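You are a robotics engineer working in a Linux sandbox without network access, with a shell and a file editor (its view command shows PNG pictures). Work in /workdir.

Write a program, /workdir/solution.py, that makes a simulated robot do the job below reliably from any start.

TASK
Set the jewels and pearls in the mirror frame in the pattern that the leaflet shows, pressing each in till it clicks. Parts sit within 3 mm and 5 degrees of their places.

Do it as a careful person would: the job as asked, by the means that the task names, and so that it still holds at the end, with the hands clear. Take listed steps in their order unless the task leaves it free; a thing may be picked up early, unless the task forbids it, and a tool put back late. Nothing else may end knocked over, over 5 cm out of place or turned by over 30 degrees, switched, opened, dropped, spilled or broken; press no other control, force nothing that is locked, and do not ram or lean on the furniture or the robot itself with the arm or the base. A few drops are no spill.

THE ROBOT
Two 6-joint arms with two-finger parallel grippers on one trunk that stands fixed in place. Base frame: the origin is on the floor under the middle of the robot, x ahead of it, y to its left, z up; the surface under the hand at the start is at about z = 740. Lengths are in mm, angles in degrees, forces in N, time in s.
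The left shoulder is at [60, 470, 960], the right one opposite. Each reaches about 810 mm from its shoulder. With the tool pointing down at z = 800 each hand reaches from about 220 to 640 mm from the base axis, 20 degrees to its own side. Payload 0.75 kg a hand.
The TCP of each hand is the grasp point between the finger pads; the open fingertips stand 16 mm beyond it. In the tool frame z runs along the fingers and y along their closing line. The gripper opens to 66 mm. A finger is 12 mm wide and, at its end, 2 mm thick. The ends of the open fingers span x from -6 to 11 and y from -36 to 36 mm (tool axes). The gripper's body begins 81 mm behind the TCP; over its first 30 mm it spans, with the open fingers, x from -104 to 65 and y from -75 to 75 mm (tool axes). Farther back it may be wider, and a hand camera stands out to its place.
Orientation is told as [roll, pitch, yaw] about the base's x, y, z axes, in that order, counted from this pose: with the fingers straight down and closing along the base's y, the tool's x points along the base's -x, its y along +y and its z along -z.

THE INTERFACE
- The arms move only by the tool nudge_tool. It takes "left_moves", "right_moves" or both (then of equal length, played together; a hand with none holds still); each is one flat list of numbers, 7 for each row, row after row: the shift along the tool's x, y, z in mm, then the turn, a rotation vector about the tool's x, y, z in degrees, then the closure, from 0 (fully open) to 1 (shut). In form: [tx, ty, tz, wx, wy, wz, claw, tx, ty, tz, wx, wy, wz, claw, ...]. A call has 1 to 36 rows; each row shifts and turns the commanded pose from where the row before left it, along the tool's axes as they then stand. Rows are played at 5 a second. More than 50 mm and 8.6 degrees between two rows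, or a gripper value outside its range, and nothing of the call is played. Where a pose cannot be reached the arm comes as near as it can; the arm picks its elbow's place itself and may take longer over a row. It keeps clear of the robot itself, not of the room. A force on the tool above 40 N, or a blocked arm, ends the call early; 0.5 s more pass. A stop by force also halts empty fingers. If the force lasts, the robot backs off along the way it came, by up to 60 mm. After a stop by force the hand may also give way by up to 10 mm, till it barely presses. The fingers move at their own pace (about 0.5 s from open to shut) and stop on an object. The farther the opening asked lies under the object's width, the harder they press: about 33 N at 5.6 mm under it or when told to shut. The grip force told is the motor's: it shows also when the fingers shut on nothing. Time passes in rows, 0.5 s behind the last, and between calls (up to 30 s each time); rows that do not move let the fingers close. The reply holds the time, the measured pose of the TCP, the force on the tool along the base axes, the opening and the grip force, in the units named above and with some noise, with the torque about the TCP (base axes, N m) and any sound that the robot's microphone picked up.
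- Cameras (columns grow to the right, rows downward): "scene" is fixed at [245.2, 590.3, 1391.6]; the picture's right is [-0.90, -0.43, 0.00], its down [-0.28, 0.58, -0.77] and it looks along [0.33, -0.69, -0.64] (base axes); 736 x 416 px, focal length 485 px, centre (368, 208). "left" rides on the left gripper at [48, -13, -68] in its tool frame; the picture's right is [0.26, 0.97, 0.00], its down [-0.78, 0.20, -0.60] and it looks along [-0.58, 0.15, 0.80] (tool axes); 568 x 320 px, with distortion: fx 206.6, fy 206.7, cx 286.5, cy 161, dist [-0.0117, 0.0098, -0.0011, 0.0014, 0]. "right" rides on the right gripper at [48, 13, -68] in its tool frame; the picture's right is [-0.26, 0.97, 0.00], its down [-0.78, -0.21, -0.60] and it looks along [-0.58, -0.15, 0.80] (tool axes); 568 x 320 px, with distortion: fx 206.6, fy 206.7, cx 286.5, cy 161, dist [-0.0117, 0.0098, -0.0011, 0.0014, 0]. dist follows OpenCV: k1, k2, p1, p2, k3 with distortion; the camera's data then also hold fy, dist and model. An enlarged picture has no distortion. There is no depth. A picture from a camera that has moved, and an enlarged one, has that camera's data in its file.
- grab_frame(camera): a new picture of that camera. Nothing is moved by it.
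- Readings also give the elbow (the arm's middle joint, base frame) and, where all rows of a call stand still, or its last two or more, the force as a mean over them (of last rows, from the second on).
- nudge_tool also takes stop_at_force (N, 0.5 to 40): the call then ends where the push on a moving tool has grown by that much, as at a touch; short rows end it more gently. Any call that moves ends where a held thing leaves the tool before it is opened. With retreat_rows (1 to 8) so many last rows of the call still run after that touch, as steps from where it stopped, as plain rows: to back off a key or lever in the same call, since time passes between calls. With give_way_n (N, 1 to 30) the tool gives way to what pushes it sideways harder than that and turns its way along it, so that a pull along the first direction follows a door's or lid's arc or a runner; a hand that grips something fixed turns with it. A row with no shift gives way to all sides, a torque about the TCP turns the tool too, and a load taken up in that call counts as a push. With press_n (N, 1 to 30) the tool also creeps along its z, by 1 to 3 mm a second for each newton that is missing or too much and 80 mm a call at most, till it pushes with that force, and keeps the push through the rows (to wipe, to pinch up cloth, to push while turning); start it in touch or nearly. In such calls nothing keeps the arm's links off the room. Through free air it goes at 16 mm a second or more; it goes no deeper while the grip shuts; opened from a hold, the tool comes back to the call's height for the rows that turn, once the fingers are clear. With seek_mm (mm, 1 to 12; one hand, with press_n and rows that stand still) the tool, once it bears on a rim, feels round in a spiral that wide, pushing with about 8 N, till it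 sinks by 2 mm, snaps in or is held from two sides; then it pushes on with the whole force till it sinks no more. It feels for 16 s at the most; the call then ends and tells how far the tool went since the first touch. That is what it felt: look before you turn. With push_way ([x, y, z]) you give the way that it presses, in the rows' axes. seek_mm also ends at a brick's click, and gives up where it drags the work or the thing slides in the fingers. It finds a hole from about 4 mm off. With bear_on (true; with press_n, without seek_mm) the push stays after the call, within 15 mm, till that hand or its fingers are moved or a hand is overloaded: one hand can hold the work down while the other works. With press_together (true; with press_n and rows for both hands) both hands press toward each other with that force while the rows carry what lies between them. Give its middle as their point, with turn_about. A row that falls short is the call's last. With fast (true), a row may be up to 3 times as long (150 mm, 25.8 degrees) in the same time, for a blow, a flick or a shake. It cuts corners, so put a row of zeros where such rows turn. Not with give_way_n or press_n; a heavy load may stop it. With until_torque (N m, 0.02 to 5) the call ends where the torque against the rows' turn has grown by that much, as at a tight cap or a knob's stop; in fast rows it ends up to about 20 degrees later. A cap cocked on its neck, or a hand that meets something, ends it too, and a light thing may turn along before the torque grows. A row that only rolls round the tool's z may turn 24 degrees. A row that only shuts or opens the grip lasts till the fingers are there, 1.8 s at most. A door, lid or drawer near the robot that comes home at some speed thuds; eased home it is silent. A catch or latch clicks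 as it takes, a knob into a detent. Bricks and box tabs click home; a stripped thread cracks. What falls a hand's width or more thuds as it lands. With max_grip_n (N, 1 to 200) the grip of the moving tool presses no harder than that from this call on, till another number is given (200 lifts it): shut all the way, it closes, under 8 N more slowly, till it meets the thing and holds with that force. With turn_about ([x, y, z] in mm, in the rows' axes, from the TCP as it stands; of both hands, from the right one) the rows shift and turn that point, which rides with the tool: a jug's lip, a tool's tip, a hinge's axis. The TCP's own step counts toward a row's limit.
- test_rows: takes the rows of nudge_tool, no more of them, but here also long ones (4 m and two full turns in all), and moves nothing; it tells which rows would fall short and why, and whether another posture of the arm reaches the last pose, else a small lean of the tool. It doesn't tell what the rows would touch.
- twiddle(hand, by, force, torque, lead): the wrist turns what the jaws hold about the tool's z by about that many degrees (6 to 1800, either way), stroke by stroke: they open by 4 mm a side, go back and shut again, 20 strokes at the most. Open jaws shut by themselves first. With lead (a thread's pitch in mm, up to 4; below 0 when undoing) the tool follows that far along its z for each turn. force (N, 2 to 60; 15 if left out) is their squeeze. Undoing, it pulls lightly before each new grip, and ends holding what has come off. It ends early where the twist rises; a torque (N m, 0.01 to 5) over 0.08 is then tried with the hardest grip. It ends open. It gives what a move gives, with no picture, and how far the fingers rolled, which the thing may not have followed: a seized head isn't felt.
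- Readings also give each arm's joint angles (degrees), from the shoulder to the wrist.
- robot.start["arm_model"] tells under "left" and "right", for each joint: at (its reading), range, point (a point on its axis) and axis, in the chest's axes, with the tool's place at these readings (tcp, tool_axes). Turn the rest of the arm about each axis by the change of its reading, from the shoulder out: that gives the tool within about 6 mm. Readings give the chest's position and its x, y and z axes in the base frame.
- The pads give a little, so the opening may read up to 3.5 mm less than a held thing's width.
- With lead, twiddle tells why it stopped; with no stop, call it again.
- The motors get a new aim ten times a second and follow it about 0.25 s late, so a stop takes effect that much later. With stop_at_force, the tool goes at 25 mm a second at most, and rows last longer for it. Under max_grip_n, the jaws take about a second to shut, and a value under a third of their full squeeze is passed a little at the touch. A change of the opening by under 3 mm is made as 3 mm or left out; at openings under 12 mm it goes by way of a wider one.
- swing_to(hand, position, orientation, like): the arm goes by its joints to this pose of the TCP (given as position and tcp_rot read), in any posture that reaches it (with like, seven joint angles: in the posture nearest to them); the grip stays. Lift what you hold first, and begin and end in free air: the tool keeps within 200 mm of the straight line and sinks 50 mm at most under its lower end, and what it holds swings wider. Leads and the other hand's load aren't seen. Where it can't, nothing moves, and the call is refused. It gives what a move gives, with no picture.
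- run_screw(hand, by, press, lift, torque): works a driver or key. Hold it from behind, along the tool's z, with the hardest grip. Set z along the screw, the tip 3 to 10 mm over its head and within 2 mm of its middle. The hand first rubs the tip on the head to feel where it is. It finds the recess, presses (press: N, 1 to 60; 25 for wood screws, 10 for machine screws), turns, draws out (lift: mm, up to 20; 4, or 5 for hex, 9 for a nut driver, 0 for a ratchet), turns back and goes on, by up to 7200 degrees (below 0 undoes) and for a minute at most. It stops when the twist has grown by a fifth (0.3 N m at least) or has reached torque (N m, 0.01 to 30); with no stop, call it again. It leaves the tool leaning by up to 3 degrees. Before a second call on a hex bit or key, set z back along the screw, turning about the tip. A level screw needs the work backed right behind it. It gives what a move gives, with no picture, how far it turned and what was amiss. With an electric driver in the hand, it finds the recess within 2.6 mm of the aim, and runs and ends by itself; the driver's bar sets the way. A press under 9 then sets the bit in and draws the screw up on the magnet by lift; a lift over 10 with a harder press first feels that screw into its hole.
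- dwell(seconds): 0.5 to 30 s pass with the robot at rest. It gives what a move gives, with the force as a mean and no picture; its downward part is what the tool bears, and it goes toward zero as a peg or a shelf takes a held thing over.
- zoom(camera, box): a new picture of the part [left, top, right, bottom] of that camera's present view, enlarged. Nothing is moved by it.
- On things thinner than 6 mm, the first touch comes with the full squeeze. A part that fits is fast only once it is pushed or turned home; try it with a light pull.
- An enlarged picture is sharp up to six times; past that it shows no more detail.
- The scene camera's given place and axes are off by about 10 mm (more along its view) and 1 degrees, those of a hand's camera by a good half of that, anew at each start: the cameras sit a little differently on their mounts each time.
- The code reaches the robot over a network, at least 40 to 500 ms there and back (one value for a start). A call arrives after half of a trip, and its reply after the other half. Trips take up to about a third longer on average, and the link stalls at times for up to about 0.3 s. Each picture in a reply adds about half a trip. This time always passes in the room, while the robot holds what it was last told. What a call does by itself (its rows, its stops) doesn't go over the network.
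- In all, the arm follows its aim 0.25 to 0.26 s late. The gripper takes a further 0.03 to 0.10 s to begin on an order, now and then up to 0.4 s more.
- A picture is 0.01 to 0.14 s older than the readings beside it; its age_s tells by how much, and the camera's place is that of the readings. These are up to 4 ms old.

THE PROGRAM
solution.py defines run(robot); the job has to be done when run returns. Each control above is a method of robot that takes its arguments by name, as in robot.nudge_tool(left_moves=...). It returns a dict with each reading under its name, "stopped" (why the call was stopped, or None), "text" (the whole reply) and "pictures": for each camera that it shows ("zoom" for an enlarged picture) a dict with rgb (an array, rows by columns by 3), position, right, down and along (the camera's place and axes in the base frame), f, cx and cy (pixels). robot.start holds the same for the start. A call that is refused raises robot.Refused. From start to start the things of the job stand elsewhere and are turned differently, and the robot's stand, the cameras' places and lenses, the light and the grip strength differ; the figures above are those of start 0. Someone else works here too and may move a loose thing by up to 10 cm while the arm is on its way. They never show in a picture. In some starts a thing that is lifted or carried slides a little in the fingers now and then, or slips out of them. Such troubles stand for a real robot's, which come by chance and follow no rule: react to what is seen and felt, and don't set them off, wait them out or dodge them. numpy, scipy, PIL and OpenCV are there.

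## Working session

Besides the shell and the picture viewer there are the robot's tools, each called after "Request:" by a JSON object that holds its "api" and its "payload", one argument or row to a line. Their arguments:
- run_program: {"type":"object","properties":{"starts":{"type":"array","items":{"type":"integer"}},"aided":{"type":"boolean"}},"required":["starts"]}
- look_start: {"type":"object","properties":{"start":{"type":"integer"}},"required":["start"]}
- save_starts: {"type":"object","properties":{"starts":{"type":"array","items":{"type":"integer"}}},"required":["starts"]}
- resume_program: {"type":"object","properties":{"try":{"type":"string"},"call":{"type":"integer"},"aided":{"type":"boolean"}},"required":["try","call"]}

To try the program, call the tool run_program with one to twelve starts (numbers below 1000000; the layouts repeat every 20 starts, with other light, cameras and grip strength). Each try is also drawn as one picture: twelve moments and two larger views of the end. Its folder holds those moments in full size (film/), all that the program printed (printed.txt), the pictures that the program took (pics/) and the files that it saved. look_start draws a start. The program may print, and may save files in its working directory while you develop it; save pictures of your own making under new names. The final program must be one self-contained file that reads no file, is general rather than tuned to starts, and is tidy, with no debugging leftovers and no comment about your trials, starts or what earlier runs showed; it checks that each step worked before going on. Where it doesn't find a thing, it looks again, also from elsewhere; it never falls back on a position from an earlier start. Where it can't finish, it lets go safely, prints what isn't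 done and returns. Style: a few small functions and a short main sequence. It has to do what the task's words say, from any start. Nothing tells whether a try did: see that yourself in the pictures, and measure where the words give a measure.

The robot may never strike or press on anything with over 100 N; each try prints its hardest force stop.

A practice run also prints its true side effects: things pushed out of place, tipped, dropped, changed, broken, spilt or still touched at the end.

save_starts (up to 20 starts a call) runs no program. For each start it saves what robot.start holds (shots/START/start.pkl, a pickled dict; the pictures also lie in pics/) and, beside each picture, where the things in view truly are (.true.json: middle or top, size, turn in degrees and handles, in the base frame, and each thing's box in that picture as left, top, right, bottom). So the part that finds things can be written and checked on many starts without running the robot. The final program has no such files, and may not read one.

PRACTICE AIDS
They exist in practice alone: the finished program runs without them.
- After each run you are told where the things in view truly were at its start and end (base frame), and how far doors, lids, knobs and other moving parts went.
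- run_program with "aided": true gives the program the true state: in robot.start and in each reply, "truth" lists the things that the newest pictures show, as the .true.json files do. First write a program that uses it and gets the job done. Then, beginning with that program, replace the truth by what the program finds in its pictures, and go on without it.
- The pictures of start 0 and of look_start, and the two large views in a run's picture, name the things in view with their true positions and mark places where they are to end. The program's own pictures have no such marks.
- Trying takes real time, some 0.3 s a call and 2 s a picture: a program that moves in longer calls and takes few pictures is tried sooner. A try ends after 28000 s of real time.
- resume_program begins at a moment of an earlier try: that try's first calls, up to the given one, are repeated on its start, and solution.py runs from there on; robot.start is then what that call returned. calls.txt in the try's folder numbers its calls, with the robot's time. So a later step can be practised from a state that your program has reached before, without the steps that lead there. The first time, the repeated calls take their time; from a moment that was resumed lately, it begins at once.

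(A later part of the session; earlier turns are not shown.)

```bash
cd /workdir && cat dev/build.sh && cat -n dev/p1.py
```

```text
#!/bin/bash
cd /workdir
if [ "$1" = final ]; then cat dev/p1.py dev/p2.py | grep -v '#D$' > solution.py; else cat dev/p1.py dev/p2.py dev/dbg.py > solution.py; fi
python3 -m pyflakes solution.py 2>/dev/null; python3 -m py_compile solution.py; wc -l solution.py
     1	"""Sets the jewels and pearls in the mirror frame in the pattern that the leaflet shows.
     2	
     3	The scene camera reads the leaflet and finds the frame and the loose jewels. The frame is drawn
     4	within easy reach; each jewel is taken, aimed and pressed under the eye of a hand camera till it
     5	snaps; then the frame is pushed back. Poses are 4 x 4 matrices in the base frame; a step is a
     6	shift (mm) followed by a rotation vector (degrees).
     7	"""
     8	import itertools
     9	from collections import Counter, namedtuple
    10	
    11	import cv2
    12	import numpy as np
    13	from numpy.linalg import inv, norm
    14	from scipy.ndimage import gaussian_filter1d, maximum_filter1d
    15	from scipy.optimize import linear_sum_assignment
    16	from scipy.spatial.transform import Rotation
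    17	
    18	# The kit. The frame's origin is its middle, level with the rims; its x points to the crest.
    19	STEPS = ("purple", "pearl", "pink", "blue")
    20	SOCKETS = [s for s in itertools.product(range(-2, 3), repeat=2) if 2 in np.abs(s)]
    21	PITCH, HALF_FRAME, RIM_HEIGHT, MIRROR_DEPTH, SEAT_DEPTH = 40.0, 100.0, 14.0, 2.0, 3.5
    22	ROUND_RIM, SQUARE_RIM, HALF_RIM = 14.65, 14.1, 1.0
    23	HUES = {"pink": 26, "purple": 57, "blue": 152}  # directions in the plane of log(R/G), log(B/G)
    24	
    25	# The robot.
    26	TIP = np.array([7.5, 0, 16])  # the fingertips' corner that is lowest when the tool leans out
    27	DOWN = np.diag([-1.0, 1, -1])
    28	UP = np.array([0.0, 0, 1])
    29	TABLE = 740.0
    30	STIFFNESS = np.array([1100, 5500, 5000, 500, 800, 300])  # of the joints, N mm for each degree
    31	OFFSETS = (0.7, 0.7, 0.7, 2.5, 2.5, 2.5, 0.5, 0.5, 0.5, 2, 2, 2, 0.6, 0.6, 0.6)  # see Arm.predict
    32	
    33	# The way of working.
    34	WORK_SPOT = np.array([495.0, 0])  # with its middle here, every socket of the frame is within reach
    35	TILTS = np.arange(0, 38, 2)  # how far the tool may lean out
    36	GRIP_HEIGHT = 6.5  # of the fingertips over a jewel's foot
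    37	CARRY_HEIGHT = 30.0  # of the fingertips over the rims
    38	WIDE, LOOSE = 46.0, 33.0  # openings to go round a jewel and to let it go
    39	
    40	Jewel = namedtuple("Jewel", "kind pose")
    41	Fit = namedtuple("Fit", "pose support count information")
    42	Stance = namedtuple("Stance", "cost azimuth tilt")
    43	
    44	
    45	class Stuck(Exception):
    46	    """The job can't go on."""
    47	
    48	
    49	# ---------------------------------------------------------------- geometry
    50	
    51	def pose(rotation=np.eye(3), position=(0, 0, 0)):
    52	    T = np.eye(4)
    53	    T[:3, :3], T[:3, 3] = rotation, position
    54	    return T
    55	
    56	
    57	def turn(vector):
    58	    return Rotation.from_rotvec(vector, degrees=True).as_matrix()
    59	
    60	
    61	def upright(position, yaw=0.0):
    62	    return pose(turn(UP * yaw), position)
    63	
    64	
    65	def heading(vector):
    66	    return np.degrees(np.arctan2(vector[1], vector[0]))
    67	
    68	
    69	def lean(T):
    70	    return np.degrees(np.arccos(np.clip(T[2, 2], -1, 1)))
    71	
    72	
    73	def apply(T, points):
    74	    return np.asarray(points, float) @ T[:3, :3].T + T[:3, 3]
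    75	
    76	
    77	def unit(v):
    78	    return v / norm(v, axis=-1, keepdims=True)
    79	
    80	
    81	def shifted(T, shift):
    82	    return pose(T[:3, :3], T[:3, 3] + shift)
    83	
    84	
    85	def stepped(T, step, pivot):
    86	    R = turn(step[3:])
    87	    return pose(R, pivot - R @ pivot + step[:3]) @ T
    88	
    89	
    90	def difference(A, B, point):
    91	    """The step that takes pose B to pose A, at a point that rides with them."""
    92	    rotation = Rotation.from_matrix(A[:3, :3] @ B[:3, :3].T).as_rotvec(degrees=True)
    93	    return np.r_[apply(A, point) - apply(B, point), rotation]
    94	
    95	
    96	def spread(*deviations):
    97	    return np.diag(np.square(deviations))
    98	
    99	
   100	def ring(radius, z, count, phase=0):
   101	    a = np.radians(phase + np.arange(count) * 360 / count)
   102	    return np.stack([radius * np.cos(a), radius * np.sin(a), np.full(count, z)], -1)
   103	
   104	
   105	def jewel_shape(kind):
   106	    """Corner points of a jewel that stands on the origin."""
   107	    if kind == "purple":
   108	        return np.array([[sx * a * half, sy * b * half, z]
   109	                         for half, z in ((11.5, 0), (11.5, 12.5), (9.3, 16.2), (6, 19))
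   110	                         for a, b in ((1, 0.852), (0.852, 1)) for sx in (-1, 1) for sy in (-1, 1)])
   111	    if kind == "pearl":
   112	        dome = [ring(12 * np.cos(a) ** 1.21, 11.7 + 9.3 * np.sin(a) ** 1.21, 36)
   113	                for a in np.radians(np.arange(0, 90, 9))]
   114	        return np.vstack([ring(12, 0, 36)] + dome)
   115	    return np.vstack([ring(12.1, 0, 12), ring(12.1, 12.1, 12), ring(9.5, 16.6, 12, 15), ring(5.7, 19, 12)])
   116	
   117	
   118	def rim_shape():
   119	    """Points along the middle of the sockets' rims, and their outward directions."""
   120	    points, normals, around = [], [], ring(1, 0, 36)
   121	    for i, j in SOCKETS:
   122	        centre = np.array([i, j, 0]) * PITCH
   123	        if abs(i) == abs(j):
   124	            for n, along in itertools.product(around[::9], np.linspace(-11, 11, 9)):
   125	                points.append(centre + SQUARE_RIM * n + along * np.cross(n, UP))
   126	                normals.append(n)
   127	        else:
   128	            points += list(centre + ROUND_RIM * around)
   129	            normals += list(around)
   130	    return np.array(points), np.array(normals)
   131	
   132	
   133	def finger_shape(sign, opening, backs, thick=0.17):
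   134	    """Corner points of a finger in the tool frame, at these distances behind its end."""
   135	    return np.array([[2.5 + a * (5.6 + 0.3 * b), sign * (opening / 2 + y), 16.6 - b]
   136	                     for b in backs for a in (-1, 1) for y in (-0.6, 1.9 + thick * b)])
   137	
   138	
   139	SHAPES = {kind: jewel_shape(kind) for kind in STEPS}
   140	RIMS = rim_shape()
   141	
   142	
   143	# ---------------------------------------------------------------- pictures
   144	
   145	def camera_pose(picture):
   146	    u, _, v = np.linalg.svd(np.array([picture["right"], picture["down"], picture["along"]], float).T)
   147	    return pose(u @ v, picture["position"])
   148	
   149	
   150	class View:
   151	    """A picture with its camera's pose and a mask of what is not hidden in it."""
   152	
   153	    def __init__(self, picture, T=None):
   154	        self.rgb = cv2.GaussianBlur(picture["rgb"].astype(np.float32), (0, 0), 0.8)
   155	        self.raw = picture["rgb"]  #D
   156	        self.f, self.centre = picture["f"], np.array([picture["cx"], picture["cy"]]) - 0.5
   157	        self.T = camera_pose(picture) if T is None else T
   158	        self.eye = self.T[:3, 3]
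   159	        self.free = np.ones(self.rgb.shape[:2], np.float32)
   160	
   161	    def project(self, points):
   162	        c = apply(inv(self.T), points)
   163	        return self.centre + self.f * c[..., :2] / np.maximum(c[..., 2:], 1e-3)
   164	
   165	    def sample(self, points):
   166	        """The colours seen at a 2-d array of points, and whether each is in plain view."""
   167	        uv = np.clip(self.project(points), -1e4, 1e4).astype(np.float32)
   168	        rgb, free = (cv2.remap(image, uv[..., 0], uv[..., 1], cv2.INTER_LINEAR) for image in (self.rgb, self.free))
   169	        return rgb, free > 0.99
   170	
   171	    def hide(self, points):
   172	        points = points[apply(inv(self.T), points)[:, 2] > 5]
   173	        if len(points) > 2:
   174	            cv2.fillConvexPoly(self.free, cv2.convexHull(np.round(self.project(points)).astype(np.int32)), 0)
   175	
   176	    def from_above(self, z, cell):
   177	        """The reachable part of the plane at height z as a map: its points, colours and mask."""
   178	        x, y = np.mgrid[250:800:cell, -550:550:cell]
   179	        points = np.stack([x, y, np.full_like(x, z)], -1)
   180	        rgb, free = self.sample(points)
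   181	        return points, balanced(rgb, rgb[free]), free
   182	
   183	
   184	def chroma(rgb):
   185	    log = np.log(rgb + 12)
   186	    return log[..., [0, 2]] - log[..., 1:2]
   187	
   188	
   189	def balanced(rgb, surroundings):
   190	    """Takes out the colour cast, given surroundings that are mostly grey."""
   191	    cast = np.clip(np.median(chroma(surroundings.reshape(-1, 3)), axis=0), -0.25, 0.25)
   192	    return (rgb + 12) * np.exp([-cast[0], 0, -cast[1]]).astype(np.float32) - 11
   193	
   194	
   195	def likeness(rgb, kind, strict=3.0):
   196	    """How much each colour looks like gold, like white or like a coloured jewel, from 0 to 1."""
   197	    c = chroma(rgb)
   198	    if kind == "gold":
   199	        return np.clip((-c[..., 1] - 0.22) / 0.2, 0, 1)
   200	    if kind == "pearl":
   201	        return np.clip((0.3 - norm(c, axis=-1)) / 0.1, 0, 1)
   202	    along, across = np.moveaxis(c @ turn(UP * HUES[kind])[:2, :2], -1, 0)
   203	    return np.clip((along - strict * abs(across) - 0.05) / 0.2, 0, 1)
   204	
   205	
   206	def disc(size):
   207	    return cv2.getStructuringElement(cv2.MORPH_ELLIPSE, (size, size))
   208	
   209	
   210	def blobs(mask, least, most):
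   211	    """Middles (column, row) and boxes' sizes of the patches with an area in this range."""
   212	    _, _, stats, middles = cv2.connectedComponentsWithStats(mask.astype(np.uint8))
   213	    keep = [k for k in range(1, len(stats)) if least <= stats[k, 4] <= most]
   214	    return middles[keep], stats[keep, 2:4]
   215	
   216	
   217	def find_frame(view, z):
   218	    """The rough pose of the frame: the best match of a gold border with a crest, or None."""
   219	    cell = 2.5
   220	    points, rgb, free = view.from_above(z, cell)
   221	    gold = ((likeness(rgb, "gold") - 0.4) * free).astype(np.float32)
   222	    grid = np.stack(np.mgrid[-165:165.1:cell, -165:165.1:cell], -1)
   223	    best = (0.2, None)
   224	    for yaw in range(0, 360, 4):
   225	        x, y = np.moveaxis(grid @ turn(UP * yaw)[:2, :2], -1, 0)
   226	        out = np.maximum(abs(x), abs(y))
   227	        plate = (out > 60) & (out < HALF_FRAME) | (x > HALF_FRAME) & (np.hypot(x - 88, y) < 42)
   228	        template = np.where(plate, 1.0, -1.0 * ((out > HALF_FRAME) & (out < 132)))
   229	        match = cv2.filter2D(gold, -1, template / plate.sum(), borderType=cv2.BORDER_CONSTANT)
   230	        if match.max() > best[0]:
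   231	            best = (match.max(), upright(points.reshape(-1, 3)[match.argmax()], yaw))
   232	    note("   find_frame", best[0])  #D
   233	    return best[1]
   234	
   235	
   236	def find_jewels(view, z):
   237	    """Kinds and rough places of the jewel-sized patches on the plane at height z."""
   238	    points, rgb, free = view.from_above(z + 11, 1.0)
   239	    light = np.clip(rgb.mean(-1), 0, 255).astype(np.uint8)
   240	    found = []
   241	    for kind in STEPS:
   242	        mask = (likeness(rgb, kind) > 0.5) & free
   243	        if kind == "pearl":
   244	            mask &= light > 1.35 * cv2.morphologyEx(light, cv2.MORPH_OPEN, disc(37)) + 10
   245	        mask = cv2.morphologyEx(mask.astype(np.uint8), cv2.MORPH_CLOSE, disc(3))
   246	        for (column, row), size in zip(*blobs(cv2.morphologyEx(mask, cv2.MORPH_OPEN, disc(11)), 200, 1400)):
   247	            around = np.round(ring(size.max() / 2 + 9, 0, 24)[:, :2] + [row, column]).astype(int)
   248	            around = light[tuple(np.clip(around, 0, np.array(light.shape) - 1).T)]
   249	            alone = np.percentile(around, 90) < 0.7 * light[int(row), int(column)]
   250	            if size.min() > 14 and size.max() < 70 and (alone or kind != "pearl"):
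   251	                found.append((kind, points[0, 0] + [row, column, -11]))
   252	    return found
   253	
   254	
   255	def colourful_spots(view):
   256	    """The picture's places (column, row) where gold and all the jewels' colours lie close together."""
   257	    rgb = balanced(view.rgb, view.rgb[view.rgb.mean(-1) > np.percentile(view.rgb.mean(-1), 85)])
   258	    mix = np.prod([cv2.GaussianBlur(likeness(rgb, kind, 1.0), (0, 0), 10) for kind in ("gold", *HUES)], 0)
   259	    mix *= cv2.GaussianBlur(rgb.mean(-1), (0, 0), 20) ** 6
   260	    rows, columns = np.nonzero((mix == cv2.dilate(mix, disc(41))) & (mix > 0))
   261	    return np.stack([columns, rows], -1)[np.argsort(-mix[rows, columns])[:3]]
   262	
   263	
   264	def read_pattern(view):
   265	    """Finds the leaflet's drawing of the full frame by its purple corners: {socket: kind}, or None."""
   266	    rgb = balanced(view.rgb, view.rgb[view.rgb.mean(-1) > np.percentile(view.rgb.mean(-1), 70)])
   267	    maps = {kind: cv2.blur(likeness(rgb, kind), (3, 3)) for kind in STEPS + ("gold",)}
   268	    corners = blobs(maps["purple"] > 0.5, 8, 2500)[0]
   269	    best = (0.0, None)
   270	    for a, b, d in itertools.permutations(corners, 3):
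   271	        (bx, by), (dx, dy) = b - a, d - a
   272	        sides = sorted([np.hypot(bx, by), np.hypot(dx, dy)])
   273	        if sides[1] > 2.5 * sides[0] or bx * dy - by * dx < 0.5 * sides[0] * sides[1]:
   274	            continue
   275	        gaps = norm(corners - (b + d - a), axis=1)
   276	        if gaps.min() < 0.25 * sides[0]:
   277	            H = cv2.getPerspectiveTransform(np.float32([[2, 2], [2, -2], [-2, -2], [-2, 2]]),
   278	                                            np.float32([a, b, corners[gaps.argmin()], d]))
   279	            best = max(best, rate_drawing(maps, H), key=lambda rated: rated[0])
   280	    note("   pattern", best[0])  #D
   281	    return best[1]
   282	
   283	
   284	def rate_drawing(maps, H):
   285	    """How well the grid H covers a full frame with its crest ahead, and the pattern that it shows."""
   286	    def at(kind, spots):
   287	        uv = cv2.perspectiveTransform(np.float32([spots]), H)
   288	        return cv2.remap(maps[kind], uv[..., 0], uv[..., 1], cv2.INTER_LINEAR)[0]
   289	
   290	    votes = np.array([at(kind, SOCKETS) for kind in STEPS])
   291	    beyond = np.array([[x, y] for x in (2.65, 2.8, 2.95) for y in (-0.4, 0, 0.4)])
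   292	    crest = [at("gold", beyond @ turn(UP * yaw)[:2, :2]).mean() for yaw in (0, 90, 180, 270)]
   293	    border = at("gold", [[s * 2.35, t] for s in (-1, 1) for t in (-1.5, -0.5, 0.5, 1.5)]).mean()
   294	    if votes.max(0).min() < 0.4 or border < 0.4 or crest[0] < max(crest[1:]) + 0.15:
   295	        return 0.0, None
   296	    return votes.max(0).mean() + border + crest[0], {s: STEPS[k] for s, k in zip(SOCKETS, votes.argmax(0))}
   297	
   298	
   299	def find_mount(view, opening):
   300	    """The camera's true pose in the tool frame, from the open fingertips against a light ground."""
   301	    x, y = np.mgrid[30:-10:-0.1, -55:55:0.1]
   302	    rgb, free = view.sample(np.stack([x, y, np.full_like(x, TIP[2])], -1))
   303	    grey = rgb.mean(-1)
   304	    dark = free & (grey < 0.55 * np.median(grey[free & (abs(y) < 15)]))
   305	    corners, offsets = [], np.arange(-9.5, 10) / 10
   306	    for sign in (-1, 1):
   307	        count, labels, stats, _ = cv2.connectedComponentsWithStats((dark & (y * sign > 12)).astype(np.uint8))
   308	        if count < 2:
   309	            return None
   310	        inward = np.where(labels == 1 + stats[1:, 4].argmax(), x - 0.5 * sign * y, -np.inf)
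   311	        i, j = np.unravel_index(inward.argmax(), x.shape)
   312	        if not 10 <= i < len(x) - 60 or abs(y[i, j]) > 50:
   313	            return None
   314	        across = np.diff(grey[i + 10:i + 60, j - 10:j + 11].mean(0)) ** 2
   315	        along = np.diff(grey[i - 10:i + 11, j + sign * 8 - 2:j + sign * 8 + 3].mean(1)) ** 2
   316	        corners.append([x[i, j] - along @ offsets / along.sum(), y[i, j] + across @ offsets / across.sum(), TIP[2]])
   317	    a, b = np.array(corners) - view.eye
   318	    twist, scale = 90 - heading(b - a), opening / norm(b - a)
   319	    if abs(twist) > 5 or abs(scale - 1) > 0.2:
   320	        return None
   321	    return pose(turn(UP * twist) @ view.T[:3, :3], TIP - turn(UP * twist) @ (a + b) / 2 * scale)
   322	
   323	
   324	# ---------------------------------------------------------------- fitting shapes to edges
   325	
   326	def align(scores, offsets, J, noise, cov, centre, blur, tries):
   327	    """The step that lays model points on their edges.
   328	
   329	    scores[p, k] tells how much of an edge lies offsets[k] from point p; J turns a step into the
   330	    points' offsets; centre and cov describe the step's prior. Several first guesses are refined
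   331	    from coarse to fine. Gives the best step, the trust in each point and the information gained.
   332	    """
   333	    prior, rows, cell = inv(cov), np.arange(len(J)), offsets[1] - offsets[0]
   334	    steps = np.random.default_rng(0).standard_normal((tries, 6)) @ np.linalg.cholesky(cov).T + centre
   335	    steps[0] = 0
   336	    JJ = (J[:, :, None] * J[:, None]).reshape(len(J), 36)
   337	    for width in np.geomspace(blur, cell, 6):
   338	        kernel = np.exp(-0.5 * ((offsets[:, None] - offsets) / width) ** 2)
   339	        mass = scores @ kernel
   340	        mean, trust = (scores * offsets) @ kernel / (mass + 1e-9), mass / (mass + 0.6)
   341	        trust[:, [0, -1]] = 0
   342	        for _ in range(4):
   343	            at = np.clip(np.round((steps @ J.T - offsets[0]) / cell).astype(int), 0, len(offsets) - 1)
   344	            weight = trust[rows, at] / (width ** 2 + noise ** 2) / 3
   345	            H = (weight @ JJ).reshape(-1, 6, 6) + prior
   346	            steps = np.linalg.solve(H, ((weight * mean[rows, at]) @ J + prior @ centre)[..., None])[..., 0]
   347	    best = (trust[rows, at].sum(1) - 0.5 * ((steps - centre) @ prior * (steps - centre)).sum(1)).argmax()
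   348	    return steps[best], trust[rows, at[best]], H[best] - prior
   349	
   350	
   351	def fit(edges, guess, pivot, cov, rounds):
   352	    """Refines a pose in rounds of (reach, blur, tries); edges(pose, reach) scores the picture."""
   353	    total, T = np.zeros(6), guess
   354	    for reach, blur, tries in rounds:
   355	        points, normals, noise, offsets, scores = edges(T, reach)
   356	        if len(points) < 15:
   357	            return Fit(guess, 0.0, 0, np.zeros((6, 6)))
   358	        J = np.hstack([normals, np.radians(np.cross(points - pivot - total[:3], normals))])
   359	        step, trust, information = align(scores, offsets, J, noise, cov, -total, blur, tries)
   360	        total = total + step
   361	        T = stepped(guess, total, pivot)
   362	    return Fit(T, trust.mean(), len(trust), information)
   363	
   364	
   365	def profiles(view, points, normals, tangents, offsets, width):
   366	    """Colours along a line through each point, and where these lines are in plain view."""
   367	    lines = points[:, None] + offsets[:, None] * normals[:, None]
   368	    samples = [view.sample(lines + side * tangents[:, None]) for side in (0, -width, width)]
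   369	    return np.mean([rgb for rgb, _ in samples], 0), samples[0][1]
   370	
   371	
   372	def ahead(profile, cells):
   373	    return np.roll(profile, -cells, 1)
   374	
   375	
   376	def rim_edges(view, frame, reach):
   377	    """Scores for a silver band between gold across each visible piece of the rims."""
   378	    points, normals = apply(frame, RIMS[0]), RIMS[1] @ frame[:3, :3].T
   379	    tangents = np.cross(normals, frame[:3, 2])
   380	    uv = view.project(points)
   381	    a, b = unit(view.project(points + 0.1 * tangents) - uv + 1e-9), view.project(points + 0.1 * normals) - uv
   382	    sharpness = 10 * np.abs(a[:, 0] * b[:, 1] - a[:, 1] * b[:, 0])
   383	    keep = (sharpness > 0.7) & view.sample(points[None])[1][0]
   384	    points, normals, tangents, sharpness = points[keep], normals[keep], tangents[keep], sharpness[keep]
   385	    if not keep.any():
   386	        return points, None, None, None, None
   387	    cell = 0.2
   388	    offsets, half = np.arange(-reach - 2, reach + 2 + cell / 2, cell), round(HALF_RIM / cell)
   389	    rgb, free = profiles(view, points, normals, tangents, offsets, 0.5)
   390	    log = np.log(gaussian_filter1d(rgb, 0.7, axis=1) + 15)
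   391	    gold = log[..., 0] - log[..., 2]
   392	    more_gold, lighter = np.gradient(gold, cell, axis=1), np.gradient(log[..., 1], cell, axis=1)
   393	
   394	    def peaks(slope):
   395	        strength = (slope * np.hypot(0.5, 1.5 / sharpness)[:, None] / 0.12) ** 2
   396	        return strength / (1 + strength) * (slope / (maximum_filter1d(slope, 7, axis=1) + 1e-6)) ** 3
   397	
   398	    outer = ahead(peaks(np.hypot(2 * np.maximum(more_gold, 0), 0.5 * lighter)), half)
   399	    inner = ahead(peaks(np.hypot(2 * np.maximum(-more_gold, 0), 0.7 * lighter)), -half)
   400	    silver = np.clip((np.maximum(ahead(gold, 2 * half), ahead(gold, -2 * half)) - gold + 0.05) / 0.25, 0, 1)
   401	    scores = silver * (0.25 * outer + 0.15 * inner + 0.6 * outer * inner) * (free & ahead(free, 2 * half))
   402	    sight, within = unit(np.cross(points - view.eye, tangents)), abs(offsets) <= reach
   403	    return points, sight / (sight * normals).sum(1)[:, None], 0.4 / sharpness, offsets[within], scores[:, within]
   404	
   405	
   406	def fit_frame(view, guess, pivot, cov):
   407	    reach = np.clip(2 + 3 * np.sqrt(np.diag(cov)[:3].max()), 5, 16)
   408	    return fit(lambda T, r: rim_edges(view, T, r), guess, pivot, cov,
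   409	               ((reach, 1.2, 300), (2.5, 0.8, 1), (2.5, 0.4, 1)))
   410	
   411	
   412	def outline(view, corners):
   413	    """Points spread evenly along the silhouette of a convex body, and their outward directions."""
   414	    hull = corners[cv2.convexHull(view.project(corners).astype(np.float32), returnPoints=False)[:, 0]]
   415	    hull = np.vstack([hull, hull[:1]])
   416	    way = np.r_[0, np.cumsum(norm(np.diff(view.project(hull), axis=0), axis=1))]
   417	    marks = (np.arange(90) + 0.5) / 90 * way[-1]
   418	    points = np.stack([np.interp(marks, way, hull[:, k]) for k in range(3)], -1)
   419	    normals = unit(np.cross(points - view.eye, np.diff(hull, axis=0)[np.searchsorted(way, marks) - 1]))
   420	    return points, normals * np.sign((normals * (points - corners.mean(0))).sum(1))[:, None]
   421	
   422	
   423	def jewel_edges(view, kind, T, reach):
   424	    """Scores for the border between a jewel of this kind and its background, all round it."""
   425	    points, normals = outline(view, apply(T, SHAPES[kind]))
   426	    keep = view.sample(points[None])[1][0]
   427	    points, normals = points[keep], normals[keep]
   428	    if not keep.any():
   429	        return points, None, None, None, None
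   430	    cell, pixel = 0.1, norm(points.mean(0) - view.eye) / view.f
   431	    offsets, k = np.arange(-reach - 1, reach + 1 + cell / 2, cell), int(np.clip(np.hypot(0.25, 2.5 * pixel) / cell, 3, 10))
   432	    rgb, free = profiles(view, points, normals, unit(np.cross(normals, points - view.eye)), offsets, 0.3)
   433	    rgb = gaussian_filter1d(rgb, 1, axis=1)
   434	    slope = np.gradient(np.log(rgb + 15), axis=1) * k
   435	    jump = norm(slope - np.median([ahead(slope, -k), ahead(slope, k), 0 * slope], axis=0), axis=-1)
   436	    edge = jump ** 2 / (jump ** 2 + 0.06 ** 2) * (jump / (maximum_filter1d(jump, 2 * k + 1, axis=1) + 1e-6)) ** 6
   437	    if kind == "pearl":
   438	        light, gold = np.log(rgb.mean(-1) + 12), chroma(rgb) @ [1, -1]
   439	        contrast = np.maximum(ahead(light, -2 * k) - ahead(light, k), ahead(gold, k) - ahead(gold, -k))
   440	        calm = 1 / (1 + (norm(ahead(slope, k + 1), axis=-1) / 0.06) ** 2)
   441	        fitting = np.clip(0.4 + 3 * contrast, 0.3, 1) * (0.15 + 0.85 * calm)
   442	    else:
   443	        like = likeness(rgb, kind, 1.3)
   444	        fitting = (0.1 + 0.9 * ahead(like, -k)) * (1 - 0.9 * ahead(like, k + 2))
   445	    scores, within = edge * fitting * (ahead(free, k) & ahead(free, -k)), abs(offsets) <= reach
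   446	    return points, normals, np.full(len(points), 0.3 * pixel), offsets[within], scores[:, within]
   447	
   448	
   449	def fit_jewel(view, kind, guess, cov, yaws=(0,)):
   450	    reach = np.clip(1 + 2.2 * np.sqrt(np.diag(cov)[:3].max()), 2.5, 14)
   451	    rounds = ((reach, min(reach / 3, 2), 100), (1.5, 0.5, 1), (1, 0.25, 1), (1, 0.15, 1))
   452	    fits = [fit(lambda T, r: jewel_edges(view, kind, T, r), guess @ upright((0, 0, 0), yaw),
   453	                apply(guess, 9 * UP), cov, rounds) for yaw in yaws]
   454	    return max(fits, key=lambda f: f.support)
```

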